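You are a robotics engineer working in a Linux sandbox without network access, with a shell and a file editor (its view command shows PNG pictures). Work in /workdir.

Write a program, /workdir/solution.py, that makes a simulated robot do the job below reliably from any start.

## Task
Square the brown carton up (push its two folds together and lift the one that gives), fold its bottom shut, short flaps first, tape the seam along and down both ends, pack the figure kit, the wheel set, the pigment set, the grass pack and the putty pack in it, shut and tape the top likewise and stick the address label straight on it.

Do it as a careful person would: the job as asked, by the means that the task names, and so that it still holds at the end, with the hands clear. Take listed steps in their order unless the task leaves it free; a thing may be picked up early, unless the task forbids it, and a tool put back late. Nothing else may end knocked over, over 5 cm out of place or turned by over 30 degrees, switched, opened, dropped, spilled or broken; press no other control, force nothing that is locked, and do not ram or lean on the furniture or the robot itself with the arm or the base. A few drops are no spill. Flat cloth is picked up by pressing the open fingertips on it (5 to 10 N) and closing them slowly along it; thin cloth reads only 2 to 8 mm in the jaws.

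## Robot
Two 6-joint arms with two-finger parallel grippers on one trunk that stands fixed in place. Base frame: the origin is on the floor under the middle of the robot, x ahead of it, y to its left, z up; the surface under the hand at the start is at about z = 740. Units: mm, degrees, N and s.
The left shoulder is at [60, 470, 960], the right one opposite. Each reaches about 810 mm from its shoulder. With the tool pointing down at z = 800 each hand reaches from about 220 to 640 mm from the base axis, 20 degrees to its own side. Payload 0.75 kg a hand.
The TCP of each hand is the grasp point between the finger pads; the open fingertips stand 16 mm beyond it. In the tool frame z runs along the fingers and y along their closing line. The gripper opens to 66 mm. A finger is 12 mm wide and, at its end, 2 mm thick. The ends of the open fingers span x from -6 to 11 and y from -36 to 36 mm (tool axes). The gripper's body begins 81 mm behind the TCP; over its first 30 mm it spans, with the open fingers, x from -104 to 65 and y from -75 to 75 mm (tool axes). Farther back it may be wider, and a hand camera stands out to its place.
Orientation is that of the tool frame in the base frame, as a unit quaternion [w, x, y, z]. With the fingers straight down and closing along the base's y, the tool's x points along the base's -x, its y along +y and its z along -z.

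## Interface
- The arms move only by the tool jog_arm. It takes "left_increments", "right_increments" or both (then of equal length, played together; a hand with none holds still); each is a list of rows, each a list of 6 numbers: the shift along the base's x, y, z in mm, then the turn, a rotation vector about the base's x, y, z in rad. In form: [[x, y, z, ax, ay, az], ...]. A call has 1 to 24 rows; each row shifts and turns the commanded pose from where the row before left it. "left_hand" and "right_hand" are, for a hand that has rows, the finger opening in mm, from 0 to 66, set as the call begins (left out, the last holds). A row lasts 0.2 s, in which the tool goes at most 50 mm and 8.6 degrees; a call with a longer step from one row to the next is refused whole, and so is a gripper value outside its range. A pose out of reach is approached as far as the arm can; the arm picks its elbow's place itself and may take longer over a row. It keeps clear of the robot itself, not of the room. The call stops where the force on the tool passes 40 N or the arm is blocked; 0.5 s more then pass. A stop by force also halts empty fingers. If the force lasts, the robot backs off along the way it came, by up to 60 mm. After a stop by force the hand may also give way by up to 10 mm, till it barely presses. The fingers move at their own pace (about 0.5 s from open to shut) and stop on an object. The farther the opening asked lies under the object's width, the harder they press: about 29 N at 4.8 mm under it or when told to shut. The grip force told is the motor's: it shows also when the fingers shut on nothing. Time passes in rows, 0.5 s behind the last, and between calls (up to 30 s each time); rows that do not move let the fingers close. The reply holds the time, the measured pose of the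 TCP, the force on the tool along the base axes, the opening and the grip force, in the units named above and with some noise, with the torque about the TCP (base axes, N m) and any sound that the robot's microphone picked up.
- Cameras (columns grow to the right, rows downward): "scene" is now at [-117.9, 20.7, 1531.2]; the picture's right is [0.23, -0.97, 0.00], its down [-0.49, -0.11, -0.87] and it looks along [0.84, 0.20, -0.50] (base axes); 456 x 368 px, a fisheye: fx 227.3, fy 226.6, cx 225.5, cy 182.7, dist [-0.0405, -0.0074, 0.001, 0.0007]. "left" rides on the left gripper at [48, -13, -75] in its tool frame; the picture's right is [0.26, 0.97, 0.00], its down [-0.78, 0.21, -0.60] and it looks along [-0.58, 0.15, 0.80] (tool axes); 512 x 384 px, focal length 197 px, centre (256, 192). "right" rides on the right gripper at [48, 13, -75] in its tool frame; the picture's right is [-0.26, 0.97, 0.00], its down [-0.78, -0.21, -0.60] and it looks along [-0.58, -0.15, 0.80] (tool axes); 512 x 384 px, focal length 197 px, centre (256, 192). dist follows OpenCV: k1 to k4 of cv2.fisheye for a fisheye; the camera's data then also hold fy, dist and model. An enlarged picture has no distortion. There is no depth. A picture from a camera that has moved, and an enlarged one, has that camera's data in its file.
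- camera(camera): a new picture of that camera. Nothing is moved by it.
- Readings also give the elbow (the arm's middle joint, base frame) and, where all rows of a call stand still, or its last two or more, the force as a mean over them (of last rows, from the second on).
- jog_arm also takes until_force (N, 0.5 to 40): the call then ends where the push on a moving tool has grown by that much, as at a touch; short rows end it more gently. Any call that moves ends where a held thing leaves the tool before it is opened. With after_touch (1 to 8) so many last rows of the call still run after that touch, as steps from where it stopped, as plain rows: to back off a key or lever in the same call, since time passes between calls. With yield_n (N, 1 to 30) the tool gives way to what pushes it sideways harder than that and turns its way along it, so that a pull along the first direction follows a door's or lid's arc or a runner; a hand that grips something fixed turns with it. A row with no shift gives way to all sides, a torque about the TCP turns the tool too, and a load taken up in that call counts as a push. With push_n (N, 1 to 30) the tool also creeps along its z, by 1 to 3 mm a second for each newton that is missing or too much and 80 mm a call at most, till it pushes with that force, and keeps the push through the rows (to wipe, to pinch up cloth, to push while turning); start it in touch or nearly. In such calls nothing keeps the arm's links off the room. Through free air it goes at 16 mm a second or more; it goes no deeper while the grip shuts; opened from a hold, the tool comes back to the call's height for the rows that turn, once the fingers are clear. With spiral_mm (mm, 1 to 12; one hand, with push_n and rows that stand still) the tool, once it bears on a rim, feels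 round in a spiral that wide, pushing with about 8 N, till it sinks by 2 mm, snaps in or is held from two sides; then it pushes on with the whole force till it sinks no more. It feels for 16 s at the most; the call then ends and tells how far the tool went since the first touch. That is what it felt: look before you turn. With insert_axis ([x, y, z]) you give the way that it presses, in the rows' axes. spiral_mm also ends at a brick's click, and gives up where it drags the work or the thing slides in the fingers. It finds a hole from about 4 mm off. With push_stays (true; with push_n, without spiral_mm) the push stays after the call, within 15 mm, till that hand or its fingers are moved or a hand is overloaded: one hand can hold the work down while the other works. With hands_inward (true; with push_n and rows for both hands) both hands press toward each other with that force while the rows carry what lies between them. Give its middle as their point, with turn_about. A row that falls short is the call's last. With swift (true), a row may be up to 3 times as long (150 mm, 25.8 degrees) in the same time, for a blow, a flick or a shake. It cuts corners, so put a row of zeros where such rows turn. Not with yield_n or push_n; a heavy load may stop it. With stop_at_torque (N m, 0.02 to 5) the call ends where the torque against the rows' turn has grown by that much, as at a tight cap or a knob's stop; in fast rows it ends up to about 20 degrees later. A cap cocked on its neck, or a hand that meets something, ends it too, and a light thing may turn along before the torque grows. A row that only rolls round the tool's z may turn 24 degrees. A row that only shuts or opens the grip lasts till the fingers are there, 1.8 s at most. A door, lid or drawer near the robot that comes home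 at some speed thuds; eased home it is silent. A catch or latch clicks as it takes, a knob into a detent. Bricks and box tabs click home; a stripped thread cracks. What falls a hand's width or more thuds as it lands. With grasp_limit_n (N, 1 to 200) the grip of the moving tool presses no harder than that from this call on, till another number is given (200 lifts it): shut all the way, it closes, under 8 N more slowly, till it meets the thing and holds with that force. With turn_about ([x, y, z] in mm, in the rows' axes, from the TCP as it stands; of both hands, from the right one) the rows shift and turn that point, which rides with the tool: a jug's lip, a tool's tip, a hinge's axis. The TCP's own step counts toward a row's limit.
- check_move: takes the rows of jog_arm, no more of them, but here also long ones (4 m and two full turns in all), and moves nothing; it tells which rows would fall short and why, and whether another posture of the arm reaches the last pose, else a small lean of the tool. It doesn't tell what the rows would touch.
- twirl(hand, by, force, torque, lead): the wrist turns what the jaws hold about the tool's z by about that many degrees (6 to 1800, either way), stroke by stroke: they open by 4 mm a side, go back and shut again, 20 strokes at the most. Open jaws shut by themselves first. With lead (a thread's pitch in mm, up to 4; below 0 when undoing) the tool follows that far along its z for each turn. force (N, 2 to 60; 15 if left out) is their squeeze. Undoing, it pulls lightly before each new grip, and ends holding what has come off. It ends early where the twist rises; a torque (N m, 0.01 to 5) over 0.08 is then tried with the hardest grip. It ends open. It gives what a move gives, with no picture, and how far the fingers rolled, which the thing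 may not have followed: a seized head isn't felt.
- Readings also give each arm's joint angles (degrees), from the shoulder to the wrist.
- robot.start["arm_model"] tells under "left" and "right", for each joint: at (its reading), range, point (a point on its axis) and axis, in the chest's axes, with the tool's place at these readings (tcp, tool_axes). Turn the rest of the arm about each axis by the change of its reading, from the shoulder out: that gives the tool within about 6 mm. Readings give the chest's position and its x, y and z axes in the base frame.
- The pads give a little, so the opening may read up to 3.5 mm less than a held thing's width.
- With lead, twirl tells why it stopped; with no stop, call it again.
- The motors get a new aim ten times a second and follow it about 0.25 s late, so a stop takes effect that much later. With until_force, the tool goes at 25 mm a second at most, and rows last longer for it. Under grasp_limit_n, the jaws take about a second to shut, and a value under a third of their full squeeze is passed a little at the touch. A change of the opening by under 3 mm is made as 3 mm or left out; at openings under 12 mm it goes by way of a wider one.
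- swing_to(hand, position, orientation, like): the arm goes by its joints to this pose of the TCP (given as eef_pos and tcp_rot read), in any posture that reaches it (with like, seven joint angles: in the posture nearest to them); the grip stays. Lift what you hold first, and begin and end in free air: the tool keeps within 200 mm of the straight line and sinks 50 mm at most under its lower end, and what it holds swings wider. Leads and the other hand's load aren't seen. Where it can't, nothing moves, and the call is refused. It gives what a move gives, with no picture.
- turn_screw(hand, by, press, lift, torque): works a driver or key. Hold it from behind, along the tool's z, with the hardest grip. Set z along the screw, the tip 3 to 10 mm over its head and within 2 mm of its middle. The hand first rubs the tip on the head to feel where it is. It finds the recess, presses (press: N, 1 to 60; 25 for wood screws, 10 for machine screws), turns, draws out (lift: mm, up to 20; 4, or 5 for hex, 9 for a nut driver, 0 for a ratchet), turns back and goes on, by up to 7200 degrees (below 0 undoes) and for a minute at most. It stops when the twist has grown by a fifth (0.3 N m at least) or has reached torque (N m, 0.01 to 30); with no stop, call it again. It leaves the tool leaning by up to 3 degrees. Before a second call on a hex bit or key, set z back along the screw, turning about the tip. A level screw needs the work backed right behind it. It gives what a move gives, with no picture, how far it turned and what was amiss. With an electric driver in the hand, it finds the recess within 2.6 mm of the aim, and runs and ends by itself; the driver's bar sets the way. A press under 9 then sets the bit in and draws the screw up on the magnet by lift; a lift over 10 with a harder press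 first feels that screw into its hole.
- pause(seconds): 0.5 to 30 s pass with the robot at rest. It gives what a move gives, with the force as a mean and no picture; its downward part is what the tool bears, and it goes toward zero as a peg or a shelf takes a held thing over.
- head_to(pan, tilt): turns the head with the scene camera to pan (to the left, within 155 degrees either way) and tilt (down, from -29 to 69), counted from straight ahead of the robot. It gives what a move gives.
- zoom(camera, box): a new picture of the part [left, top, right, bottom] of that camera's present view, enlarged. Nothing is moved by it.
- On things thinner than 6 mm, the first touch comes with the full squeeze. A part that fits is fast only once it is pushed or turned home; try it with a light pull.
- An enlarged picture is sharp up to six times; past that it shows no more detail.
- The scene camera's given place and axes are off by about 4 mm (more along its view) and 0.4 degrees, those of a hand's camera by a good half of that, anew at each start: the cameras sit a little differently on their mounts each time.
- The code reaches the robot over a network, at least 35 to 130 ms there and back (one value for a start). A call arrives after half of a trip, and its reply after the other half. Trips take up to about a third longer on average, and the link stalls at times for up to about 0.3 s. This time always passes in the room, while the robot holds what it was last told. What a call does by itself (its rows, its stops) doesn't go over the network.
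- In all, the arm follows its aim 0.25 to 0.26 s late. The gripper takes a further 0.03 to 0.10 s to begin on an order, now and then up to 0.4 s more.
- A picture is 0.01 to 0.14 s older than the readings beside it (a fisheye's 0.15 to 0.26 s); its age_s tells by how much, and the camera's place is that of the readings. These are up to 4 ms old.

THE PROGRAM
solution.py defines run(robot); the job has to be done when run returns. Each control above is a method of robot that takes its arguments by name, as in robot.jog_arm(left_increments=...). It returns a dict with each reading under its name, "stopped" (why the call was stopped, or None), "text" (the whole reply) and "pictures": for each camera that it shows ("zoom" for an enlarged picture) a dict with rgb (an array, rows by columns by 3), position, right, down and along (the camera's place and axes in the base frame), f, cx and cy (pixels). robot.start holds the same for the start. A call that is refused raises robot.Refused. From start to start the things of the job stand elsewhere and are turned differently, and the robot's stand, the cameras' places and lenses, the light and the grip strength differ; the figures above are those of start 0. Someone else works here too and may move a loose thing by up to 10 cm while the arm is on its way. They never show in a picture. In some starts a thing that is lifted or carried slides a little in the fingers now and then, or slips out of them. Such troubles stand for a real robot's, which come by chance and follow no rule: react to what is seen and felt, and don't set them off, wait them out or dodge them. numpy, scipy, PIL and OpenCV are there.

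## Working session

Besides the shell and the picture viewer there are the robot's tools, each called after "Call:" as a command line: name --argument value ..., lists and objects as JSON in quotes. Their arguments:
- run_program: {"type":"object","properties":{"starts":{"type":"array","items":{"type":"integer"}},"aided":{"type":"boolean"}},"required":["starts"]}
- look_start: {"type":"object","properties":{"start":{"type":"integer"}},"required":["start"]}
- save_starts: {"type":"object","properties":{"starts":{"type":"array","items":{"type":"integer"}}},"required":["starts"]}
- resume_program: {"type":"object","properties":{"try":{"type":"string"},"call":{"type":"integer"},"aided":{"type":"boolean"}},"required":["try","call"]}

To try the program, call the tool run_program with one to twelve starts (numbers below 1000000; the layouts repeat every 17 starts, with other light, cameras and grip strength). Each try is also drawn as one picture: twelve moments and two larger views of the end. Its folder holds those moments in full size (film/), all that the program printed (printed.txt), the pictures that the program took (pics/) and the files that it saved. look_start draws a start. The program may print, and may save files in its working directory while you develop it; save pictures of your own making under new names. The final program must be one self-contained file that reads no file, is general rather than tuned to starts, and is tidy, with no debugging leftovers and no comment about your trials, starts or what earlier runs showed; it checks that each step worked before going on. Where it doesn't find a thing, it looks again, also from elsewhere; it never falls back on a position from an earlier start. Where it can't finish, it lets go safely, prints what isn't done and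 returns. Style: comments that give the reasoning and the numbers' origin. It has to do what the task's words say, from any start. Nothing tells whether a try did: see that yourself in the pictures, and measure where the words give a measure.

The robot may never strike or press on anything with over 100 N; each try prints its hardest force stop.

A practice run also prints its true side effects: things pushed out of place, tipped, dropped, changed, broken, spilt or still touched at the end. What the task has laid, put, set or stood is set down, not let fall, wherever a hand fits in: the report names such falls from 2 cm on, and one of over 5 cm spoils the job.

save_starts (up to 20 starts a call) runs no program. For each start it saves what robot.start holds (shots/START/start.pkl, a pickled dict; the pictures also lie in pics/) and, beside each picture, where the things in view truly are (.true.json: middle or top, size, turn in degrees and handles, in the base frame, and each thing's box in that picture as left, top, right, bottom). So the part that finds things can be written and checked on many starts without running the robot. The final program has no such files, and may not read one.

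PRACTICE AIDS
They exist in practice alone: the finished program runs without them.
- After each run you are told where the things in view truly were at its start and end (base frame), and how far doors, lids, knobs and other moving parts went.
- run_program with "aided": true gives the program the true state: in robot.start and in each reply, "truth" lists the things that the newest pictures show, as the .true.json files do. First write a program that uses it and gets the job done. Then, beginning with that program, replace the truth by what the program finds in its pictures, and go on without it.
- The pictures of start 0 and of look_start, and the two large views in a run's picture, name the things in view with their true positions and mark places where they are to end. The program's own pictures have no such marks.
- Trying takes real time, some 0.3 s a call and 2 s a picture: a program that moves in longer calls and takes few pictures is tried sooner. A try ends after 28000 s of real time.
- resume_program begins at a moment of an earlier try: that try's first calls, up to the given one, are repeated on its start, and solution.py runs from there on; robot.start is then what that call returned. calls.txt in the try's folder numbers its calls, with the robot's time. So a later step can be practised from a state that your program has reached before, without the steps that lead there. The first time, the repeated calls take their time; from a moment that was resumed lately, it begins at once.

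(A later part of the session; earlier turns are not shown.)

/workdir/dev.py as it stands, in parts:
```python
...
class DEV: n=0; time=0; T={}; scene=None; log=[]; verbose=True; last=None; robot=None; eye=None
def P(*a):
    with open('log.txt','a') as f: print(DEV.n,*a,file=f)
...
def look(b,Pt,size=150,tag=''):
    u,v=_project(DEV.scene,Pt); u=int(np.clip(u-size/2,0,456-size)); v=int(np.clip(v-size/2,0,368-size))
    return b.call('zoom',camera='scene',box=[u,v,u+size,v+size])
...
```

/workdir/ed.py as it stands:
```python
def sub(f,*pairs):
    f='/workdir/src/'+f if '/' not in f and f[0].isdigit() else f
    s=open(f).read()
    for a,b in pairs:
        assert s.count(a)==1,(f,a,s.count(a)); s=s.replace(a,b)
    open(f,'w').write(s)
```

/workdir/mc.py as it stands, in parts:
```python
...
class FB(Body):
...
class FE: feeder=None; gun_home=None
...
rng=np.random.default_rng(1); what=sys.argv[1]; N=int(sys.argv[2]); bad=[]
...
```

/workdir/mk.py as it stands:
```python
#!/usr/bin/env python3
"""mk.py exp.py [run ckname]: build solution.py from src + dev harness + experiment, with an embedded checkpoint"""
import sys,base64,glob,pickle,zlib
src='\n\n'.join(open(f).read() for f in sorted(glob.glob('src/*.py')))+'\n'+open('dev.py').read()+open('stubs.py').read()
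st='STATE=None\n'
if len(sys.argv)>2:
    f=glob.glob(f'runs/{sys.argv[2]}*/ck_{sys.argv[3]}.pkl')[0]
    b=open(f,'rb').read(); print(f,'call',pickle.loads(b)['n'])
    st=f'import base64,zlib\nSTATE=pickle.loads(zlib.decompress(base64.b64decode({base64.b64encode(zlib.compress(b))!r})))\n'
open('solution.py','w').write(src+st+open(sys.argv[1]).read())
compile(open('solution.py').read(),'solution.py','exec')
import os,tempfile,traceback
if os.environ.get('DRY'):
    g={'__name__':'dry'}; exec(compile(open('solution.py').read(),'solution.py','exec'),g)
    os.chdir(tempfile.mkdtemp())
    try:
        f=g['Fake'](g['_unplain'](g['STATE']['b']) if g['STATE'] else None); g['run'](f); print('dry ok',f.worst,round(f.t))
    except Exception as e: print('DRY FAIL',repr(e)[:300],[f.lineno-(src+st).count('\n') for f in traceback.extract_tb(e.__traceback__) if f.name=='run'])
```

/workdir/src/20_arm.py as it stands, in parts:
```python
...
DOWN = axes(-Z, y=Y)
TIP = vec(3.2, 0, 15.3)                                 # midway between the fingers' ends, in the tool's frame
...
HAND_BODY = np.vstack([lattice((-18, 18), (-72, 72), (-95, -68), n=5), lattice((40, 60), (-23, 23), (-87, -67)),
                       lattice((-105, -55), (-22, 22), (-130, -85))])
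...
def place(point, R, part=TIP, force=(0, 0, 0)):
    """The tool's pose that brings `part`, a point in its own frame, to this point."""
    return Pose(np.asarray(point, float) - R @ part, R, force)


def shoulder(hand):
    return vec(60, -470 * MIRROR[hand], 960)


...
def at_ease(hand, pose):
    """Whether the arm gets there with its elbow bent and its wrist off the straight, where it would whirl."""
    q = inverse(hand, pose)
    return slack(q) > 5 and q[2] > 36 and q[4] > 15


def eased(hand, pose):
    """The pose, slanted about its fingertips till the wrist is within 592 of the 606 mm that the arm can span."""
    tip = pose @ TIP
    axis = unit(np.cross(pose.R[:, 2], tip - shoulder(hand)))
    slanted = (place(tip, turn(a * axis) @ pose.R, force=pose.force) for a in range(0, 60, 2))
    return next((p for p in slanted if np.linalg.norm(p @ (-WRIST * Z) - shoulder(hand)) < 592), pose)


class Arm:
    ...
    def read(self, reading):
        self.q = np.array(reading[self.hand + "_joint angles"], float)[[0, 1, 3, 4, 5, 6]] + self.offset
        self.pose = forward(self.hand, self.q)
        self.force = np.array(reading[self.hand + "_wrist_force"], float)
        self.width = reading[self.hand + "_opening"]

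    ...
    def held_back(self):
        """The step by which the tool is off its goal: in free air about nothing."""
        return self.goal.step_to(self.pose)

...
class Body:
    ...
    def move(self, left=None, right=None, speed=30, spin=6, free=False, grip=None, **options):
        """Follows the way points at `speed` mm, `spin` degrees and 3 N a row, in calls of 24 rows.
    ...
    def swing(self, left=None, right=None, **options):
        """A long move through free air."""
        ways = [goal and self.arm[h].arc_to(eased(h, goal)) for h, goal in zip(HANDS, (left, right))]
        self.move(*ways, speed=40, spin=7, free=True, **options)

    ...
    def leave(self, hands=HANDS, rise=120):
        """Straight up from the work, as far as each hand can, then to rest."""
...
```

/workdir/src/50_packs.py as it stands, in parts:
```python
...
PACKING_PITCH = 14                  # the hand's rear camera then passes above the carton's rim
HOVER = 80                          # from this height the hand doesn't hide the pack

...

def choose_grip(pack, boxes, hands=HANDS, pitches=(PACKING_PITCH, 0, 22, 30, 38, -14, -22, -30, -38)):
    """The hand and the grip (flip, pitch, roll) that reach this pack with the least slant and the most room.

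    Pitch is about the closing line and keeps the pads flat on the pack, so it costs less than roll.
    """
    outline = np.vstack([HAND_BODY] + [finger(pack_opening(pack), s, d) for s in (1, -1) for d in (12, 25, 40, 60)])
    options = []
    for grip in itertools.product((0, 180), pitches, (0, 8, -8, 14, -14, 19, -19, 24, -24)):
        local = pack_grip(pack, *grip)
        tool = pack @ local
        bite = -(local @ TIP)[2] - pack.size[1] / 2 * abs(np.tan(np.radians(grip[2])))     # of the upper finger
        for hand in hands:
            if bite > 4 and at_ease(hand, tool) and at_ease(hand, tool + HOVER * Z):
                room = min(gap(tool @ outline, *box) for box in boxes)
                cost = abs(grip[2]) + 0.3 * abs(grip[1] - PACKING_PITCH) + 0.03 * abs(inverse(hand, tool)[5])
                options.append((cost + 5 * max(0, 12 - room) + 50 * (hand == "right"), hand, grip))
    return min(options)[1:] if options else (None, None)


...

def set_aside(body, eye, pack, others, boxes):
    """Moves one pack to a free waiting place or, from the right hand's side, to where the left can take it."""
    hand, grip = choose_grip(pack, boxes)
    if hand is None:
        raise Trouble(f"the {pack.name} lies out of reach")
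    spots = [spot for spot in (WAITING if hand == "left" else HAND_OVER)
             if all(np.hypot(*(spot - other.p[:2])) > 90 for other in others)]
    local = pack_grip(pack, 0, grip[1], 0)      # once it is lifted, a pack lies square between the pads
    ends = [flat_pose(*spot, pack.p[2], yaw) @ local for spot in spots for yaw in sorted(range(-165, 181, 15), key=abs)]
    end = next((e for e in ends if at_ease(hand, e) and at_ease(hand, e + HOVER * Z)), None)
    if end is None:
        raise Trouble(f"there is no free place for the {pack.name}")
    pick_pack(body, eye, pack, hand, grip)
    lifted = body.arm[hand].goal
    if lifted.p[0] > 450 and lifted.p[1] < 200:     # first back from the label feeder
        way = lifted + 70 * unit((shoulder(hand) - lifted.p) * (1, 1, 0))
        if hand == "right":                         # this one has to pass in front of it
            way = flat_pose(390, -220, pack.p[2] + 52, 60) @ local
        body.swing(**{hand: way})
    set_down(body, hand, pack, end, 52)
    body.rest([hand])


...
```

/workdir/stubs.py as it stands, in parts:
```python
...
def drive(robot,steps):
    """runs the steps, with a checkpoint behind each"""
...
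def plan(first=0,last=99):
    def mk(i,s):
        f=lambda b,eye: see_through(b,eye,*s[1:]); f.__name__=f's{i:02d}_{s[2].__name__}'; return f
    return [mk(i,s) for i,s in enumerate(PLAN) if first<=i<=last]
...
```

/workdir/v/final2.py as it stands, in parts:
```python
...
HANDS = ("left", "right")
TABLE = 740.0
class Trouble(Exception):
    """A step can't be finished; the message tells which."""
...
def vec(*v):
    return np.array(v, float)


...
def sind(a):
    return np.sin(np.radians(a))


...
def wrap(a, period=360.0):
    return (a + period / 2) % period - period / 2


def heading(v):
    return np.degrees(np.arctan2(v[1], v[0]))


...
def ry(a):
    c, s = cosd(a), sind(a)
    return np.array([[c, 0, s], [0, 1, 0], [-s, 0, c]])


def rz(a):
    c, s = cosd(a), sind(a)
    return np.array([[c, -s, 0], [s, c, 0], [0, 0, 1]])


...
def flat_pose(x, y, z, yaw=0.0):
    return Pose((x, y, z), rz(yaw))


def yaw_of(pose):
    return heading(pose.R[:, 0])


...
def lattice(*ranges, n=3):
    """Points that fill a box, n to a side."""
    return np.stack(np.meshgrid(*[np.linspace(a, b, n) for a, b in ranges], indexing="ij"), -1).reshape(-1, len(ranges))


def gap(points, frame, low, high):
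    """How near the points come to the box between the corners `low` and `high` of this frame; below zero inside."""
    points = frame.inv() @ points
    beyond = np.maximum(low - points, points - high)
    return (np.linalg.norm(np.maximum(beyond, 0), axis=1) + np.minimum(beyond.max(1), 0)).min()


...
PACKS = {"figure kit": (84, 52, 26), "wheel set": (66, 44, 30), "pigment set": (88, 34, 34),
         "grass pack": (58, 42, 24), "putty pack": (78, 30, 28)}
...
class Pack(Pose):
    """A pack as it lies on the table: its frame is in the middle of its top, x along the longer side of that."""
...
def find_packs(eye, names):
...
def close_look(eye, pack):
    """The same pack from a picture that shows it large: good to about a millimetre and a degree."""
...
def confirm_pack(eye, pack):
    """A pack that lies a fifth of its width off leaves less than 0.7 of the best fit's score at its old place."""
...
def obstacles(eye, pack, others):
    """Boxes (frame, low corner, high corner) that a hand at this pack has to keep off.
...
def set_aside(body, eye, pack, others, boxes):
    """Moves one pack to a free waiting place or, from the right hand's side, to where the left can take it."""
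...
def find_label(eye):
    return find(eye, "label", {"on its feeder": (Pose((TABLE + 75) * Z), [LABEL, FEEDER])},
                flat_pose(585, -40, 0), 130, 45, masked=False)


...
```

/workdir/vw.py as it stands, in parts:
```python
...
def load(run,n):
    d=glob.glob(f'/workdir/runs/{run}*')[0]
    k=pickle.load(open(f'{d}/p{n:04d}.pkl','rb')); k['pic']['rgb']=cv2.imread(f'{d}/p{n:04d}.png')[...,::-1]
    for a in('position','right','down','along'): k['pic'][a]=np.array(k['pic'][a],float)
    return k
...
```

```bash
cd /workdir && cat env.py; sed -n 60,100p stubs.py; cat G; ls shots | tr '\n' ' '; cat > /tmp/far.py <<'E'
exec(open('/workdir/env.py').read())
import glob
for r in sorted(glob.glob('/workdir/runs/02[78]_start*'),key=lambda r:int(r.split('start')[1])):
    T=pickle.load(open(r+'/T.pkl','rb'))
    o=[]
    for n in PACKS:
        if n in T:
            c=np.array(T[n]['centre']); d=c-shoulder('left'); D=np.hypot(*d[:2])
            if D>560: o.append(f"{n[:3]} {c[:2].round()} D={D:.0f} off={abs(wrap(T[n]['yaw']-heading(d),180)):.0f}")
    print(r.split('start')[1],'; '.join(o))
E
python3 /tmp/far.py; sed -n 40,70p runs/103_start1016/calls.txt | cut -c1-100
```

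```text
import glob
for f in sorted(glob.glob('/workdir/src/*.py')): exec(compile(open(f).read(),f,'exec'))
STATE=None
exec(open('/workdir/dev.py').read())
exec(open('/workdir/stubs.py').read())
        name=getattr(s,'__name__','x')
        try: s(b,eye)
        except Trouble as e:
            DBGT(b,s,e); P('GAVE UP'); return
        ck(b,name)
    P('ALL DONE')
def plan(first=0,last=99):
    def mk(i,s):
        f=lambda b,eye: see_through(b,eye,*s[1:]); f.__name__=f's{i:02d}_{s[2].__name__}'; return f
    return [mk(i,s) for i,s in enumerate(PLAN) if first<=i<=last]
def rest(b,eye): b.rest()
#!/bin/bash
# G run [pattern]: logs of a run (all starts), flap angles near zero left out
for d in /workdir/runs/$1_start*; do echo "== ${d##*/}"; grep -E "${2:-.}" $d/log.txt | sed -E 's/ [bflr][Bt]=-?0\.[0-9]//g; s/np\.float64//g; s/  +/ /g; s/\[ /[/g' | tail -${N:-60} | cut -c1-${W:-220}; done
0 1 10 11 12 13 14 15 16 2 3 4 5 6 7 8 9 0 gra [476.  85.] D=567 off=19; put [620. 138.] D=651 off=88
1 whe [406.  25.] D=564 off=59; gra [490.  75.] D=584 off=51; put [569.  68.] D=649 off=86
2 pig [478.  79.] D=572 off=8; put [573. 128.] D=617 off=24
3 put [542.  16.] D=662 off=84
4 pig [ 540. -181.] D=809 off=63; gra [538. 175.] D=562 off=26; put [584.  51.] D=671 off=51
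5 put [630. 172.] D=643 off=29
6 whe [634. 166.] D=650 off=35; pig [ 586. -171.] D=829 off=85
7 pig [469.  47.] D=588 off=41
8 gra [556. 164.] D=583 off=25; put [514.  17.] D=641 off=32
9 put [596. 138.] D=630 off=78
10 gra [616. 133.] D=650 off=24; put [480.  79.] D=574 off=38
11 put [634.  90.] D=688 off=46
12 gra [450.  55.] D=569 off=69; put [640. 121.] D=677 off=20
13 gra [458.  70.] D=564 off=68; put [617.  85.] D=677 off=70
14 
15 pig [538.  81.] D=616 off=39; gra [608. 181.] D=620 off=27
16 gra [616. 116.] D=659 off=31
40 49.7 s jog_arm
41 54.1 s jog_arm
42 55.5 s pause
43 55.6 s zoom
44 56.7 s zoom
45 56.8 s zoom
46 58.3 s zoom
47 61.2 s jog_arm
48 62.3 s pause
49 62.4 s zoom
50 63.6 s jog_arm
51 64.7 s pause
52 64.8 s zoom
53 66.3 s jog_arm
54 69.3 s jog_arm
55 70.7 s jog_arm
56 74.3 s jog_arm
57 75.5 s jog_arm
58 76.7 s jog_arm
59 78.1 s jog_arm
60 79.5 s jog_arm
61 84.1 s jog_arm
62 85.2 s pause
63 85.2 s zoom
64 85.3 s zoom
65 86.7 s zoom
66 91.5 s jog_arm
67 92.6 s pause
68 92.7 s zoom
69 94.0 s jog_arm
70 95.1 s pause
```

```bash
cd /workdir && cp -r src src_old4 && cat > mc2.py <<'E'
"""mc2.py N: shifts the far packs of the real layouts by up to 10 cm and plans the clearing offline"""
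import sys
src=open('/workdir/mc.py').read().split('rng=')[0]; exec(src)
import glob
from multiprocessing import Pool
LAY=[pickle.load(open(r+'/T.pkl','rb')) for r in sorted(glob.glob('/workdir/runs/02[78]_start*'),key=lambda r:int(r.split('start')[1]))]
def one(job):
    k,n,seed=job; T=LAY[k]; rng=np.random.default_rng(seed); e=FE(); t=T['address label']; e.feeder=flat_pose(*t['centre'],t['yaw']+90)
    ps={m:Pack(m,PACKS[m],*T[m]['centre'][:2],T[m]['yaw']) for m in PACKS if m in T}; p0=ps.pop(n)
    for _ in range(200):
        pk=Pack(n,PACKS[n],*(p0.p+rz(rng.uniform(0,360))@vec(rng.uniform(50,100),0,0))[:2],yaw_of(p0)); pts=pk@lattice(*zip(pk.low,pk.high),n=5)
        if min([gap(pts,e.feeder,(-57,-60,-75),(86,60,0))]+[gap(pts,o,o.low,o.high) for o in ps.values()])>10: break
    others=[o for o in ps.values() if o.p[1]<pk.p[1]]
    d=pk.p-shoulder('left' if pk.p[1]>-80 else 'right'); info=(k,n[:3],*pk.p[:2].round().astype(int).tolist(),'D',round(np.hypot(*d[:2])),'off',round(abs(wrap(yaw_of(pk)-heading(d),180))))
    turns=0
    try:
        while True:
            b=FB(); G={}
            global TURNED
            TURNED=None
            set_aside(b,e,pk,others,obstacles(e,pk,others))
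            if TURNED is None: return info,turns,None
            pk=TURNED; turns+=1
            if turns>3: raise Trouble('loops')
    except Trouble as t: return info,turns,str(t)[:70]
TURNED=None
if 'turn_pack' in globals():
    _tp=turn_pack
    def turn_pack(b,e,pk,*a):
        global TURNED
        _tp(b,e,pk,*a); away=pk.R.T@(pk.p-shoulder('left')); end,side=np.sign(away[:2]); ang=min(40,abs(wrap(heading(away),180)))*end*side
        piv=vec(-.2*pk.size[0]*end,0,0); TURNED=Pack(pk.name,pk.size,*(pk@(piv-rz(ang)@piv))[:2],yaw_of(pk)+ang)
jobs=[]
for k,T in enumerate(LAY):
    for n in PACKS:
        if n in T and np.hypot(*(np.array(T[n]['centre'])-shoulder('left'))[:2])>600: jobs+=[(k,n,1000*k+i) for i in range(int(sys.argv[1]))]
with Pool(8) as p: R=p.map(one,jobs)
print(len(R),'bad',sum(r[2] is not None for r in R),'turned',collections.Counter(r[1] for r in R))
for r in R:
    if r[2]: print(*r[0],r[1],r[2])
E
nproc; time OMP_NUM_THREADS=1 python3 mc2.py 16 | cut -c1-110
```

```text
2
288 bad 51 turned Counter({0: 288})
0 put 669 151 D 688 off 89 0 the putty pack lies out of reach
0 put 673 170 D 683 off 87 0 the putty pack lies out of reach
0 put 691 112 D 726 off 89 0 the putty pack lies out of reach
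0 put 691 150 D 707 off 88 0 the putty pack lies out of reach
0 put 678 122 D 710 off 90 0 the putty pack lies out of reach
0 put 706 183 D 707 off 85 0 the putty pack lies out of reach
1 put 626 68 D 694 off 89 0 the putty pack lies out of reach
1 put 653 116 D 691 off 87 0 the putty pack lies out of reach
1 put 633 105 D 679 off 89 0 the putty pack lies out of reach
1 put 651 107 D 693 off 88 0 the putty pack lies out of reach
1 put 631 91 D 685 off 90 0 the putty pack lies out of reach
1 put 633 111 D 676 off 88 0 the putty pack lies out of reach
1 put 656 63 D 722 off 90 0 the putty pack lies out of reach
1 put 649 8 D 748 off 86 0 the putty pack lies out of reach
3 put 619 50 D 699 off 78 0 the putty pack lies out of reach
3 put 629 52 D 706 off 77 0 the putty pack lies out of reach
3 put 623 72 D 690 off 76 0 the putty pack lies out of reach
3 put 605 30 D 701 off 80 0 the putty pack lies out of reach
3 put 622 50 D 702 off 78 0 the putty pack lies out of reach
3 put 605 45 D 690 off 79 0 the putty pack lies out of reach
3 put 598 44 D 687 off 79 0 the putty pack lies out of reach
4 put 676 62 D 739 off 46 0 the putty pack lies out of reach
4 put 663 50 D 735 off 47 0 the putty pack lies out of reach
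5 put 708 112 D 740 off 28 0 the putty pack lies out of reach
6 whe 679 90 D 727 off 39 0 the wheel set lies out of reach
6 whe 687 122 D 717 off 36 0 the wheel set lies out of reach
6 whe 703 136 D 724 off 34 0 the wheel set lies out of reach
6 whe 683 104 D 722 off 37 0 the wheel set lies out of reach
6 whe 732 163 D 739 off 32 0 the wheel set lies out of reach
6 whe 698 115 D 730 off 36 0 the wheel set lies out of reach
9 put 690 143 D 710 off 83 0 the putty pack lies out of reach
10 gra 686 101 D 726 off 24 0 the grass pack lies out of reach
11 put 687 121 D 717 off 41 0 the putty pack lies out of reach
11 put 698 55 D 761 off 45 0 the putty pack lies out of reach
11 put 679 52 D 747 off 46 0 the putty pack lies out of reach
11 put 685 65 D 744 off 45 0 the putty pack lies out of reach
11 put 718 91 D 760 off 42 0 the putty pack lies out of reach
11 put 706 96 D 747 off 42 0 the putty pack lies out of reach
11 put 693 73 D 748 off 44 0 the putty pack lies out of reach
11 put 719 103 D 755 off 41 0 the putty pack lies out of reach
11 put 682 48 D 752 off 46 0 the putty pack lies out of reach
12 put 709 124 D 736 off 17 0 the putty pack lies out of reach
12 put 689 99 D 730 off 20 0 the putty pack lies out of reach
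12 put 727 106 D 759 off 18 0 the putty pack lies out of reach
13 put 692 145 D 711 off 78 0 the putty pack lies out of reach
13 put 699 137 D 721 off 78 0 the putty pack lies out of reach
13 put 683 122 D 713 off 76 0 the putty pack lies out of reach
13 put 679 142 D 700 off 77 0 the putty pack lies out of reach
16 gra 715 118 D 744 off 27 0 the grass pack lies out of reach
16 gra 670 85 D 721 off 31 0 the grass pack lies out of reach
16 gra 670 90 D 719 off 31 0 the grass pack lies out of reach
real	0m9.025s
user	0m17.131s
sys	0m0.250s
```

```bash
cd /workdir && cat ed.py && cat > /tmp/e.py <<'E'
exec(open('/workdir/ed.py').read())
sub('50_packs.py',
('''def choose_grip(pack, boxes, hands=HANDS, pitches=(PACKING_PITCH, 0, 22, 30, 38, -14, -22, -30, -38)):''',
'''def choose_grip(pack, boxes, hands=HANDS, pitches=PITCHES):'''),
('''HOVER = 80 ''','''PITCHES = (PACKING_PITCH, 0, 22, 30, 38, 46, 54, -14, -22, -30, -38)    # beyond these a camera would meet the table
HOVER = 80 '''),
('''        for hand in hands:
            if bite > 4 and at_ease''','''        if bite < 4 or (tool @ HAND_BODY)[:, 2].min() < TABLE + 8:
            continue
        for hand in hands:
            if at_ease'''),
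('''def set_aside(body, eye, pack, others, boxes):''','''def turn_pack(body, eye, pack):
    """Far off the hand has to slant, and then only gets across a pack that points at the shoulder. So this one is
    pushed round by its farther end; pushed there, it pivots about a point a fifth of its length past its middle.
    """
    away = pack.R.T @ (pack.p - shoulder("left"))
    (end, side), (length, width, height) = np.sign(away[:2]), pack.size
    pivot, spot = vec(-0.2 * length * end, 0, 0), vec(0.36 * length * end, -(width / 2 + 3) * side, 14 - height)
    angles = np.linspace(-15, min(40, abs(wrap(heading(away), 180))), 6)        # it begins a centimetre short
    slant = rz(yaw_of(pack) + heading(away)) @ ry(-PACKING_PITCH) @ DOWN
    way = [eased("left", place(pack @ (pivot + rz(end * side * a) @ (spot - pivot)), slant)) for a in angles]
    if angles[-1] < 10 or any((tool @ HAND_BODY)[:, 2].min() < TABLE + 8 for tool in way):
        raise Trouble(f"the {pack.name} lies out of reach")
    body.swing(left=way[0] + HOVER * Z, grip={"left": 0})
    confirm_pack(eye, pack)
    body.move(left=way[0] + 25 * Z, speed=20, free=True)
    body.move(left=way + [way[-1] - 25 * way[-1].R[:, 2]], speed=5)
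    body.leave(["left"])


def set_aside(body, eye, pack, others, boxes):'''),
('''    if hand is None:
        raise Trouble(f"the {pack.name} lies out of reach")
    spots''','''    if hand is None:
        return turn_pack(body, eye, pack)
    spots'''),
('''    end = next((e for e in ends if at_ease(hand, e) and at_ease(hand, e + HOVER * Z)), None)
''','''    ends = (e for e in ends if all(gap(e @ HAND_BODY, other, other.low, other.high) > 8 for other in others))
    end = next((e for e in ends if at_ease(hand, e) and at_ease(hand, e + HOVER * Z)), None)
'''))
E
python3 /tmp/e.py; time OMP_NUM_THREADS=1 python3 mc2.py 16 | cut -c1-110
```

```text
def sub(f,*pairs):
    f='/workdir/src/'+f if '/' not in f and f[0].isdigit() else f
    s=open(f).read()
    for a,b in pairs:
        assert s.count(a)==1,(f,a,s.count(a)); s=s.replace(a,b)
    open(f,'w').write(s)
288 bad 41 turned Counter({0: 278, 1: 10})
0 put 691 112 D 726 off 89 0 the left hand can't reach [660.  95. 768.]
0 put 691 150 D 707 off 88 0 the left hand can't reach [705. 177. 768.]
0 put 678 122 D 710 off 90 0 the left hand can't reach [666.  94. 768.]
0 put 706 183 D 707 off 85 0 the left hand can't reach [726. 205. 768.]
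1 put 656 63 D 722 off 90 0 the left hand can't reach [630.  43. 768.]
1 put 649 8 D 748 off 86 0 the left hand can't reach [609.   7. 768.]
3 put 619 50 D 699 off 78 0 the left hand can't reach [636.  77. 769.]
3 put 629 52 D 706 off 77 0 the left hand can't reach [651.  72. 768.]
3 put 623 72 D 690 off 76 0 the left hand can't reach [645.  91. 769.]
3 put 605 30 D 701 off 80 0 the left hand can't reach [629.  46. 768.]
3 put 622 50 D 702 off 78 0 the left hand can't reach [644.  71. 768.]
4 put 676 62 D 739 off 46 0 the putty pack lies out of reach
4 put 663 50 D 735 off 47 0 the left hand can't reach [672.  87. 778.]
5 put 708 112 D 740 off 28 0 the putty pack lies out of reach
6 whe 679 90 D 727 off 39 0 the left hand can't reach [685. 129. 773.]
6 whe 687 122 D 717 off 36 0 the left hand can't reach [699. 155. 768.]
6 whe 703 136 D 724 off 34 0 the left hand can't reach [708. 174. 768.]
6 whe 683 104 D 722 off 37 0 the left hand can't reach [694. 138. 768.]
6 whe 732 163 D 739 off 32 0 the left hand can't reach [736. 202. 782.]
6 whe 698 115 D 730 off 36 0 the left hand can't reach [703. 154. 773.]
9 put 690 143 D 710 off 83 0 the left hand can't reach [675. 116. 768.]
10 gra 686 101 D 726 off 24 0 the left hand can't reach [696. 135. 768.]
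11 put 687 121 D 717 off 41 0 the left hand can't reach [702. 150. 768.]
11 put 698 55 D 761 off 45 0 the putty pack lies out of reach
11 put 679 52 D 747 off 46 0 the putty pack lies out of reach
11 put 685 65 D 744 off 45 0 the putty pack lies out of reach
11 put 718 91 D 760 off 42 0 the putty pack lies out of reach
11 put 706 96 D 747 off 42 0 the putty pack lies out of reach
11 put 693 73 D 748 off 44 0 the putty pack lies out of reach
11 put 719 103 D 755 off 41 0 the putty pack lies out of reach
11 put 682 48 D 752 off 46 0 the putty pack lies out of reach
12 put 709 124 D 736 off 17 0 the left hand can't reach [728. 152. 791.]
12 put 689 99 D 730 off 20 0 the left hand can't reach [708. 127. 792.]
12 put 727 106 D 759 off 18 0 the putty pack lies out of reach
13 put 692 145 D 711 off 78 0 the left hand can't reach [675. 119. 768.]
13 put 699 137 D 721 off 78 0 the left hand can't reach [677. 113. 768.]
13 put 683 122 D 713 off 76 0 the left hand can't reach [665.  96. 768.]
13 put 679 142 D 700 off 77 0 the left hand can't reach [670. 113. 768.]
16 gra 715 118 D 744 off 27 0 the grass pack lies out of reach
16 gra 670 85 D 721 off 31 0 the left hand can't reach [680. 118. 768.]
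16 gra 670 90 D 719 off 31 0 the left hand can't reach [678. 124. 773.]
real	0m14.359s
user	0m27.033s
sys	0m0.453s
```

```bash
cd /workdir && grep -n "def drag_flat" -A32 src/60_carton.py; grep -n "^def look\b\|^def look(" -A10 dev.py; grep -n "^def begin" -A16 dev.py; grep -n "^def ck" -A10 dev.py; python3 -c "
import pickle
s=pickle.load(open('shots/0/start.pkl','rb'))
m=s['arm_model']['left']
print(m if not isinstance(m,dict) else {k:(v if k!='joints' else [j['range'] for j in v]) for k,v in m.items()})" | cut -c1-900; sed -n 95,112p runs/103_start1016/calls.txt
```

```text
20:def drag_flat(body, eye, sleeve, goal):
21-    """A fingertip on each end steers it. Where the left one can't get at it, the right one brings it halfway first."""
22-    spots = {hand: spot + X * max(0, 285 - (sleeve @ spot)[0]) / sleeve.R[0, 0]     # 285 mm clear the trunk's plate
23-             for hand, spot in zip(HANDS, (vec(-20, 90, 8), vec(0, -200, 12)))}
24-    if slack(inverse("left", pressing(sleeve, spots, 0, 0)["left"])) < 3:
25-        spots, goal = {"right": vec(0, -75, 12)}, sleeve + (goal.p - sleeve.p) / 2
26-    body.swing(**pressing(sleeve, spots, 110, 0), grip=dict.fromkeys(spots, 0))
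27-    body.follow([pressing(sleeve, spots, 25, 0)], free=True)
28-    confirm(eye, sleeve, span=640, within=15)
29-    body.follow([pressing(sleeve, spots, 0, force) for force in (0, 10)], speed=6)
30-    body.follow([pressing(sleeve.toward(goal, t), spots, 0, 10) for t in np.linspace(0, 1, 9)[1:]], speed=10, spin=3)
31-    body.follow([pressing(goal, spots, rise, 0) for rise in (0, 15)], speed=8)
32-
33-
34-def backstop(sleeve, back=0, rise=0, lean=22, force=0):
35-    """The left fingertips, shut and standing on the table against the left fold.
36-
37-    They lean out by 22 degrees, a little more than a finger tapers, to leave the rising wall room.
38-    """
39-    point = (0, LENGTH / 2 + 10 * cosd(lean) + back, rise)
40-    R = rx(-lean) @ rz(90) @ DOWN
41-    return (sleeve @ place(point, R, TIP - 5 * X)).pushing(sleeve.R @ (0, -force, -2 * (rise == 0)))
42-
43-
44-NOTCH_FINGER = TIP - 33 * Y         # the outer one of the open right fingers
45-
46-
47-def in_notch(sleeve, angle, radius=WIDTH, inward=0, down=0):
48-    """That fingertip at the right fold, which goes round the front wall's right crease as the carton opens."""
49-    point = (0, -LENGTH / 2 - radius * cosd(angle), CARD + 1 + radius * sind(angle))
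50-    return (sleeve @ place(point, rx(18) @ DOWN, NOTCH_FINGER)).pushing(sleeve.R @ (0, inward, -down))
51-
52-
60:def look(b,Pt,size=150,tag=''):
61-    u,v=_project(DEV.scene,Pt); u=int(np.clip(u-size/2,0,456-size)); v=int(np.clip(v-size/2,0,368-size))
62-    return b.call('zoom',camera='scene',box=[u,v,u+size,v+size])
63-def hlook(b,h,box=None,tag=''):
64-    r=b.call('camera',camera=h) if box is None else b.call('zoom',camera=h,box=box); tell(r,tag); return r
65-def _plain(o):
66-    if isinstance(o,dict): return {k:_plain(v) for k,v in o.items() if k not in('robot','body','put_down','parts')}
67-    if isinstance(o,(list,tuple)): return type(o)(_plain(v) for v in o)
68-    if hasattr(o,'__dict__') and type(o).__name__ in globals(): return {'__cls':type(o).__name__,**_plain(o.__dict__)}
69-    return o
70-def _unplain(o):
83:def begin(robot,cls=None):
84-    if STATE is None:
85-        for t in robot.start.get('truth') or []: DEV.T[t['name']]=t
86-        return (cls or Body)(robot)
87-    b=_unplain(STATE['b']); b.robot=robot; DEV.n=STATE['n']; DEV.T=STATE['T']; DEV.scene=STATE['scene']
88-    if cls: b.__class__=cls
89-    for h,a in b.arm.items():
90-        a.put_down=None
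91-        if not hasattr(a,'offset'): a.offset=np.zeros(6); a.recalibrate(OFF0[h])
92-    return b
93-def true_gun(b,h='right',fresh=True):
94-    if type(b.robot).__name__=='Fake':
95-        Rg=axes(vec(-.93,0,-.37),x=vec(-.37,0,.93)); return b.arm[h].pose@Pose(vec(-90,-39,233)-Rg@vec(142,-52,0),Rg)
96-    if fresh and DEV.T['red tape gun'].get('n')!=DEV.n: look(b,b.arm[h].pose@vec(-55,0,130),100)
97-    t=DEV.T['red tape gun']; c=A(*t['centre']); d=unit(c-A(*t['handles'][0]))
98-    z=unit(np.cross(d,b.arm[h].pose.R[:,1])); R=np.column_stack([d,np.cross(z,d),z])@rz(-10.6)
99-    G=Pose(c,R); rel=b.arm[h].pose.inv()@G
80:def ck(b,name):
81-    pickle.dump(dict(b=_plain(b),n=DEV.n,T=DEV.T,scene=DEV.scene,**({'eye':_plain(DEV.eye)} if DEV.eye else {})),open(f'ck_{name}.pkl','wb')); P('CK',name,'t=%.0f'%DEV.time)
82-OFF0=dict(left=A(-1.3,-.05,-.02,2.23,0,-.79),right=A(1.03,.16,-.04,-1.29,-2.51,-1.61))
83-def begin(robot,cls=None):
84-    if STATE is None:
85-        for t in robot.start.get('truth') or []: DEV.T[t['name']]=t
86-        return (cls or Body)(robot)
87-    b=_unplain(STATE['b']); b.robot=robot; DEV.n=STATE['n']; DEV.T=STATE['T']; DEV.scene=STATE['scene']
88-    if cls: b.__class__=cls
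89-    for h,a in b.arm.items():
90-        a.put_down=None
{'at': [51.13, 12.13, 0.0, 75.03, 0.12, 93.8, 50.89], 'range': [[-175.0, 175.0], [-104.0, 70.0], [0.0, 0.0], [2.0, 178.0], [-175.0, 175.0], [-105.0, 126.0], [-175.0, 175.0]], 'point': [[60.0, 470.0, -48.0], [60.0, 470.0, 0.0], [60.0, 470.0, 0.0], [136.1, 375.6, 280.8], [261.5, 220.0, 290.7], [324.1, 142.3, 295.6], [322.8, 143.5, 190.9]], 'axis': [[0.0, 0.0, -1.0], [0.7786, 0.6275, 0.0], [0.0, 0.0, 0.0], [0.7786, 0.6275, 0.0], [-0.6268, 0.7776, -0.0495], [0.7787, 0.6274, -0.0022], [0.0123, -0.0118, 0.9999]], 'slides': [False, False, False, False, False, False, False], 'tcp': [321.8, 144.6, 95.9], 'tool_axes': [[-0.9999, 0.0035, 0.0115], [0.0036, 0.9999, 0.0117], [-0.0115, 0.0118, -0.9999]]}
95 134.6 s pause
96 134.7 s zoom
97 134.8 s zoom
98 136.2 s zoom
99 137.6 s jog_arm
100 138.8 s jog_arm
101 139.8 s jog_arm
102 142.4 s jog_arm
103 143.5 s pause
104 143.6 s zoom
105 143.7 s zoom
106 145.0 s zoom
107 146.4 s jog_arm
108 147.6 s jog_arm
109 148.5 s jog_arm
110 151.2 s jog_arm
111 152.2 s pause
112 152.3 s zoom
```

```bash
cd /workdir && cat > e2.py <<'E'
def run(robot):
    DEV.verbose=False
    def tp(b,eye):
        look(b,vec(690,120,754),80); t=DEV.T['putty pack']; return np.array(t['centre']),t['yaw'],t['tilt']
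    def trial(b,eye):
        eye.feeder=find_label(eye)
        for name,opening,spin,d in (('pitch shut',0,0,1),('pitch open',12,0,-1),('pitch+roll',16,25,1)):
            pack=close_look(eye,find_packs(eye,['putty pack'])['putty pack'])
            c0=tp(b,eye)
            h=heading(pack.p-shoulder('left'))
            ax=pack.R[:,0]*np.sign(pack.R[1,0])*d
            R=rz(h)@ry(-46)@DOWN@rz(spin)
            part=vec(8.2,0,15.3)
            at=lambda s,z,f=0: place(pack.p+s*ax+z*Z,R,part,(0,0,-f))
            b.swing(left=at(0,80),grip={'left':opening})
            b.move(left=at(0,25),speed=20,free=True)
            b.move(left=[at(0,4),at(0,0,5)],speed=4)
            P(name,'pressed',b.arm['left'].held_back()[:3],b.arm['left'].force,tp(b,eye))
            b.move(left=at(25,0,5),speed=5)
            P(name,'dragged',b.arm['left'].held_back()[:3],b.arm['left'].force)
            b.move(left=[at(25,0),at(25,20)],speed=8)
            b.leave(['left'])
            c1=tp(b,eye); P(name,'moved',c1[0]-c0[0],c1[1]-c0[1],c1[2],'wanted',25*ax)
    drive(robot,plan(0,0)+[trial])
E
python3 mk.py e2.py
```

```text
(no output)
```

Call:
resume_program --try "103_start1016" --call 102 --aided true

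```text
start 1016: the program ran to its end; ended at 254 s after 84 calls; force stops 2, the hardest at 45 N; side effects: none; picture: runs/104_start1016/film.png
truly, at the start (base frame, mm): brown carton middle [385.0, -167.0, 742.0], turned -118.0 degrees; figure kit middle [279.0, 139.0, 753.0], turned -36.0 degrees; brown carton inside top [350.0, -148.0, 818.0], turned -118.0 degrees; wheel set middle [421.0, 245.0, 755.0], turned -142.0 degrees; pigment set middle [341.0, 44.0, 757.0], turned 156.0 degrees; grass pack middle [458.0, 70.0, 752.0], turned -113.0 degrees; putty pack middle [617.0, 85.0, 754.0], turned -105.0 degrees; address label middle [581.0, -35.0, 815.0], turned -88.0 degrees; brown carton left wall middle [402.0, -136.0, 748.0], turned to 2.0 degrees (shut 90.0, open 0.0); brown carton back wall middle [315.0, -299.0, 751.0], turned to 178.0 degrees (shut 90.0, open 0.0); brown carton front top flap middle [459.0, -206.0, 742.0], turned to 0.0 degrees (shut 90.0, open 0.0); brown carton front bottom flap middle [311.0, -127.0, 742.0], turned to 0.0 degrees (shut 90.0, open 0.0); brown carton left top flap middle [472.0, -173.0, 748.0], turned to 0.0 degrees (shut 90.0, open 0.0); brown carton left bottom flap middle [331.0, -98.0, 748.0], turned to 0.0 degrees (shut 90.0, open 0.0); brown carton back top flap middle [389.0, -338.0, 751.0], turned to 0.0 degrees (shut 90.0, open 0.0); brown carton back bottom flap middle [241.0, -259.0, 751.0], turned to 0.0 degrees (shut 90.0, open 0.0)
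truly, at the end (base frame, mm): brown carton middle [385.0, -167.0, 742.0], turned -118.0 degrees; figure kit middle [426.0, 562.0, 753.0], turned 1.0 degrees; brown carton inside top [350.0, -148.0, 818.0], turned -118.0 degrees; wheel set middle [558.0, 609.0, 755.0], turned -176.0 degrees; pigment set middle [341.0, 44.0, 757.0], turned 156.0 degrees; grass pack middle [458.0, 70.0, 752.0], turned -113.0 degrees; putty pack middle [698.0, 121.0, 754.0], turned -105.0 degrees; address label middle [581.0, -35.0, 815.0], turned -88.0 degrees; brown carton back wall middle [315.0, -299.0, 751.0], turned to 178.0 degrees (shut 90.0, open 0.0); brown carton back top flap middle [389.0, -338.0, 751.0], turned to 0.0 degrees (shut 90.0, open 0.0); red tape gun middle [395.0, -468.0, 769.0], turned -3.0 degrees; brown carton back bottom flap middle [241.0, -259.0, 751.0], turned to 0.0 degrees (shut 90.0, open 0.0)
truly, parts that move: brown carton left wall turns from 90 (shut) to 0 (open) degrees: 2 at the start, 2 to 2 on the way, 2 at the end; brown carton back wall turns from 90 (shut) to 0 (open) degrees: 178 at the start, 178 to 178 on the way, 178 at the end; brown carton front top flap turns from 90 (shut) to 0 (open) degrees: 0 at the start, 0 to 0 on the way, 0 at the end; brown carton front bottom flap turns from 90 (shut) to 0 (open) degrees: 0 at the start, 0 to 0 on the way, 0 at the end; brown carton left top flap turns from 90 (shut) to 0 (open) degrees: 0 at the start, 0 to 0 on the way, 0 at the end; brown carton left bottom flap turns from 90 (shut) to 0 (open) degrees: 0 at the start, 0 to 0 on the way, 0 at the end; brown carton back top flap turns from 90 (shut) to 0 (open) degrees: 0 at the start, 0 to 0 on the way, 0 at the end; brown carton back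 bottom flap turns from 90 (shut) to 0 (open) degrees: 0 at the start, 0 to 0 on the way, 0 at the end
```

```bash
cd /workdir && ./G 104 | tail -20; sed -n '/^class Eye/,$p' src/30_eye.py
```

```text
== 104_start1016
34 cal 30 0.3467216405377398 [-1.7 -0.2 0.4 5.8 -0.7 1.2 0.9 0.2 0. -3.2 0.5 -0.4 3.2 -1.8 3.4 -0.3 0.3 0.5]
39 >> stopped in row 15 (left hand): the force on the tool passed its limit at 44 N (the readings are from after the stop); the commanded pose is now the measured one
39 TROUBLE calibrate an arm was stopped (stopped in row 15 (left hand): the force on the tool passed its limit at 44 N (the readings are from after the stop); the commanded pose is now the measured one) ['calibrate:1902'
39 CK trouble39 t=191
75 cal 31 0.332815028893963 [-1.7 -0. 0.3 5.8 -0.7 1.3 0.9 0.2 0.2 -3.2 0.6 -0.7 4.5 -2.3 3.2 -0.4 0.2 0.5]
80 >> stopped in row 15 (left hand): the force on the tool passed its limit at 45 N (the readings are from after the stop); the commanded pose is now the measured one
80 TROUBLE calibrate an arm was stopped (stopped in row 15 (left hand): the force on the tool passed its limit at 45 N (the readings are from after the stop); the commanded pose is now the measured one) ['calibrate:1902'
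80 CK trouble80 t=246
84 TROUBLE s00_calibrate an arm was stopped (stopped in row 15 (left hand): the force on the tool passed its limit at 45 N (the readings are from after the stop); the commanded pose is now the measured one) ['<lambda>:21
84 CK trouble84 t=254
84 GAVE UP
class Eye:
    def __init__(self, body):
        self.body, self.mount, self.table = body, Pose(), None
        self.feeder = self.gun_home = None      # where these were seen; both are needed again later
        body.call("head_to", **HEAD)
        self.lens = dict(body.call("camera", camera="scene")["pictures"]["scene"], rgb=None)

    def picture(self, point, span):
        """An enlarged picture, about `span` mm wide at the point in its middle."""
        if not self.body.still:     # a picture is up to 0.26 s old, and the arms come to rest as late
            self.body.wait(0.5)
        lens = self.lens
        d = camera_frame(lens).inv() @ point
        angle = np.arctan2(np.hypot(*d[:2]), d[2])
        angle *= 1 + sum(k * angle ** (2 * n) for n, k in enumerate(lens["dist"], 1))
        middle = vec(lens["cx"], lens["cy"]) + vec(lens["f"], lens["fy"]) * angle * unit(d[:2])
        size = int(span * lens["f"] / np.linalg.norm(d))
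        u, v = map(int, np.clip(middle - size / 2, 0, vec(456, 368) - size))
        return self.body.call("zoom", camera="scene", box=[u, v, u + size, v + size])["pictures"]["zoom"]

    def view(self, point, span, masked=True):
        picture = self.picture(point, span)
        return View(picture, camera_frame(picture) @ self.mount, self.table, masked)

    def hand_view(self, hand, masked=True):
        """From a hand's camera, whose place is told by the joint readings and so has their errors."""
        self.body.wait(0.5)
        picture, arm = self.body.call("camera", camera=hand)["pictures"][hand], self.body.arm[hand]
        camera = arm.pose @ forward(hand, arm.q - arm.offset).inv() @ camera_frame(picture)
        return View(picture, camera, np.median(picture["rgb"][::4, ::4], (0, 1)), masked)

    def views(self, point, span, masked=True):
        """Looks at a place while more is asked for: twice from the head, then from above with each free hand."""
        yield self.view(point, span, masked)
        yield self.view(point, 1.4 * span, masked)
        yield from self.from_above(point, masked)

    def from_above(self, point, masked=True):
        """A hand's camera looks ahead of the fingers, so the hand stops 150 mm short of the place, 320 mm over it."""
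        for hand in HANDS[::1 if point[1] > 0 else -1]:
            line = (point - shoulder(hand)) * (1, 1, 0)
            if self.body.arm[hand].put_down is None and np.linalg.norm(line) < 760:
                spot = shoulder(hand) + unit(line) * np.clip(np.linalg.norm(line) - 150, 280, 460) + 100 * Z
                self.body.swing(**{hand: Pose(spot, rz(heading(line)) @ ry(12) @ DOWN)}, grip={hand: 66})
                view = self.hand_view(hand, masked)
                self.body.rest([hand])
                yield view

    def calibrate(self):
        """Finds what the joint readings and the camera's mount are off by, from the fingertips in the pictures.

        Both errors are constant; with them known, hands and camera agree within a millimetre.
        They could still be off together, so one touch ties them to the table.
        """
        body, shots, touches = self.body, [], []
        for q in SHOW_FINGERS:
            body.swing(*[forward(hand, q) for hand in HANDS], grip=dict.fromkeys(HANDS, 66))
            shots += [(hand, arm.q - arm.offset, arm.width, self.picture(arm.pose.p, 200))
                      for hand, arm in body.arm.items()]

        def model(errors, hand, q, picture):
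            offsets = errors[:12].reshape(2, 6)[HANDS.index(hand)]
            return View(picture, camera_frame(picture) @ Pose().nudged(errors[12:])), forward(hand, q + offsets)

        def misses(errors):
            rest = [errors / USUAL_ERROR / 2,
                    [3 * ((forward("left", q + errors[:6]) @ TIP)[2] - TABLE) for q in touches]]
            for (hand, q, width, picture), side, pixel in tips:
                view, tool = model(errors, hand, q, picture)
                rest.append((view.pixels(tool @ finger(width, side, 0))[:4].mean(0) - pixel) / view.scale(tool.p))
            return np.concatenate(rest)

        def refine(errors):
            errors = least_squares(misses, errors, loss="soft_l1").x
            self.mount = Pose().nudged(errors[12:])
            for arm, offsets in zip(body.arm.values(), errors[:12].reshape(2, 6)):
                arm.recalibrate(offsets - arm.offset)
            return errors

        errors = np.zeros(18)
        for reach in (28, 8, 4):        # mm: 6 degrees at the wrist are 22 mm at the tips
            tips = []
            for shot, side in itertools.product(shots, (1, -1)):
                hand, q, width, picture = shot
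                pixel, score = find_fingertip(*model(errors, hand, q, picture), width, side, reach)
                if score > 0.4:     # a whole tip before the table scores 0.45 to 0.6
                    tips.append((shot, side, pixel))
            errors = refine(errors)
        DBG('cal', len(tips), np.abs(misses(errors)[18:]).mean(), errors)
        if len(tips) < 18 or np.abs(misses(errors)[18:]).mean() > 1.0:      # of 32 tips; a good fit leaves 0.5 mm
            raise Trouble("the fingertips can't be made out in the pictures")
        body.rest()
        bare = lattice((250, 520), (400, 600), (TABLE, TABLE), n=12)        # the job's things lie to the right of this
        view = self.view(bare.mean(0), 500)
        self.table = np.median(view.read(bare, view.rgb), 0)
        tool = place(bare[-1], DOWN)        # 480 mm out the arm yields 1 mm a newton, so the touch stays light
        body.swing(left=tool + 40 * Z, grip={"left": 0})
        body.feel_table("left", tool)
        touches.append(body.arm["left"].q - body.arm["left"].offset)
        body.leave(["left"])
        refine(errors)
        return True
```

Call:
resume_program --try "103_start1016" --call 49 --aided true

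```text
start 1016: the program ran to its end; ended at 175 s after 82 calls; force stops 0; side effects: none; picture: runs/105_start1016/film.png
truly, at the start (base frame, mm): brown carton middle [385.0, -167.0, 742.0], turned -118.0 degrees; figure kit middle [279.0, 139.0, 753.0], turned -36.0 degrees; brown carton inside top [350.0, -148.0, 818.0], turned -118.0 degrees; wheel set middle [421.0, 245.0, 755.0], turned -142.0 degrees; pigment set middle [341.0, 44.0, 757.0], turned 156.0 degrees; grass pack middle [458.0, 70.0, 752.0], turned -113.0 degrees; putty pack middle [617.0, 85.0, 754.0], turned -105.0 degrees; address label middle [581.0, -35.0, 815.0], turned -88.0 degrees; brown carton left wall middle [402.0, -136.0, 748.0], turned to 2.0 degrees (shut 90.0, open 0.0); brown carton back wall middle [315.0, -299.0, 751.0], turned to 178.0 degrees (shut 90.0, open 0.0); brown carton front top flap middle [459.0, -206.0, 742.0], turned to 0.0 degrees (shut 90.0, open 0.0); brown carton front bottom flap middle [311.0, -127.0, 742.0], turned to 0.0 degrees (shut 90.0, open 0.0); brown carton left top flap middle [472.0, -173.0, 748.0], turned to 0.0 degrees (shut 90.0, open 0.0); brown carton left bottom flap middle [331.0, -98.0, 748.0], turned to 0.0 degrees (shut 90.0, open 0.0); brown carton back top flap middle [389.0, -338.0, 751.0], turned to 0.0 degrees (shut 90.0, open 0.0); brown carton back bottom flap middle [241.0, -259.0, 751.0], turned to 0.0 degrees (shut 90.0, open 0.0)
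truly, at the end (base frame, mm): brown carton middle [385.0, -167.0, 742.0], turned -118.0 degrees; figure kit middle [279.0, 139.0, 753.0], turned -36.0 degrees; brown carton inside top [350.0, -148.0, 818.0], turned -118.0 degrees; wheel set middle [421.0, 245.0, 755.0], turned -142.0 degrees; pigment set middle [341.0, 44.0, 757.0], turned 156.0 degrees; grass pack middle [458.0, 70.0, 752.0], turned -113.0 degrees; putty pack middle [617.0, 85.0, 754.0], turned -105.0 degrees; address label middle [581.0, -35.0, 815.0], turned -88.0 degrees; brown carton back wall middle [315.0, -299.0, 751.0], turned to 178.0 degrees (shut 90.0, open 0.0); red tape gun middle [395.0, -468.0, 769.0], turned -3.0 degrees; brown carton back top flap middle [389.0, -338.0, 751.0], turned to 0.0 degrees (shut 90.0, open 0.0); brown carton back bottom flap middle [241.0, -259.0, 751.0], turned to 0.0 degrees (shut 90.0, open 0.0)
truly, parts that move: brown carton left wall turns from 90 (shut) to 0 (open) degrees: 2 at the start, 2 to 2 on the way, 2 at the end; brown carton back wall turns from 90 (shut) to 0 (open) degrees: 178 at the start, 178 to 178 on the way, 178 at the end; brown carton front top flap turns from 90 (shut) to 0 (open) degrees: 0 at the start, 0 to 0 on the way, 0 at the end; brown carton front bottom flap turns from 90 (shut) to 0 (open) degrees: 0 at the start, 0 to 0 on the way, 0 at the end; brown carton left top flap turns from 90 (shut) to 0 (open) degrees: 0 at the start, 0 to 0 on the way, 0 at the end; brown carton left bottom flap turns from 90 (shut) to 0 (open) degrees: 0 at the start, 0 to 0 on the way, 0 at the end; brown carton back top flap turns from 90 (shut) to 0 (open) degrees: 0 at the start, 0 to 0 on the way, 0 at the end; brown carton back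 bottom flap turns from 90 (shut) to 0 (open) degrees: 0 at the start, 0 to 0 on the way, 0 at the end
```

```bash
cd /workdir && ./G 105 | tail -30
```

```text
== 105_start1016
34 cal 30 0.373169536014277 [-1.7 -0.3 0.4 5.6 -0.7 1.3 0.9 0.2 0.2 -3.3 0.5 -0.5 3.7 -1.3 2.8 -0.3 0.3 0.5]
41 CK s00_calibrate t=116
43 see label 0.30 on its feeder [576. -39. 815.] 1.2 err [-4.9 -4.3 0. ] -0.8
45 packs put 0.57 [-3. -5.]0
46 packs put 0.66 [-3. -5.]-0
51 pitch shut pressed [-0.9 -1.3 -0.8] [-7.1 4.7 4.5] (array([617., 85., 754.]), -105.0, 0)
52 pitch shut dragged [2. 3.1 -2. ] [10.2 -7.9 -1.7]
56 pitch shut moved [0. 0. 0.] 0.0 0 wanted [6.5 24.1 -0. ]
58 packs put 0.57 [-3. -4.]-0
59 packs put 0.67 [-3. -5.]0
64 pitch open pressed [-1.2 -1.5 -1.9] [-4.6 3.4 5.8] (array([617., 85., 754.]), -105.0, 0)
65 pitch open dragged [-0.8 2.2 -1.7] [-8.8 9.2 5.7]
69 pitch open moved [0. 0. 0.] 0.0 0 wanted [-6.5 -24.1 -0. ]
71 packs put 0.56 [-2. -5.]1
72 packs put 0.66 [-3. -5.]0
77 pitch+roll pressed [1.3 -1.4 0.3] [-7.3 6.9 7.9] (array([617., 85., 754.]), -105.0, 0)
78 pitch+roll dragged [2.9 0.8 1.2] [10.9 -8. 0.8]
82 pitch+roll moved [0. 0. 0.] 0.0 0 wanted [6.5 24.1 0. ]
82 CK trial t=175
82 ALL DONE
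```

```bash
cd /workdir && cat > e2.py <<'E'
def run(robot):
    DEV.verbose=False
    def tp(b,eye):
        look(b,vec(640,100,754),90); t=DEV.T['putty pack']; return np.array(t['centre']),t['yaw'],t['tilt']
    def trial(b,eye):
        eye.feeder=find_label(eye)
        for name,lean,inside,mix in (('along',46,12,0),('diag',52,11,45),('radial',46,14,90)):
            pack=close_look(eye,find_packs(eye,['putty pack'])['putty pack'])
            c0=tp(b,eye)
            n=pack.R[:,1]*np.sign(pack.R[0,1]); h=heading(n)
            ax=rz(h+90+mix)@X
            opening=(28-5)/sind(lean)-1.5
            R=rz(h)@ry(-lean)@DOWN@rz(90)
            if R[1,0]>0: R=R@rz(180)
            part=TIP+np.sign(R[2,1])*opening/2*Y
            at=lambda s,z,f=0: place(pack.p+(inside-15)*n+s*ax+z*Z,R,part,(0,0,-f))
            b.swing(left=at(0,80),grip={'left':opening})
            b.move(left=at(0,25),speed=20,free=True)
            b.move(left=[at(0,4),at(0,0,4)],speed=4)
            P(name,'pressed',b.arm['left'].width,b.arm['left'].held_back()[:3],b.arm['left'].force,tp(b,eye))
            b.move(left=at(25,0,4),speed=5)
            P(name,'dragged',b.arm['left'].held_back()[:3],b.arm['left'].force,tp(b,eye))
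            b.move(left=[at(25,0),at(25,20)],speed=8)
            b.leave(['left'])
            c1=tp(b,eye); P(name,'moved',c1[0]-c0[0],c1[1]-c0[1],c1[2],'wanted',25*ax)
    drive(robot,plan(0,0)+[trial])
E
python3 mk.py e2.py
```

```text
(no output)
```

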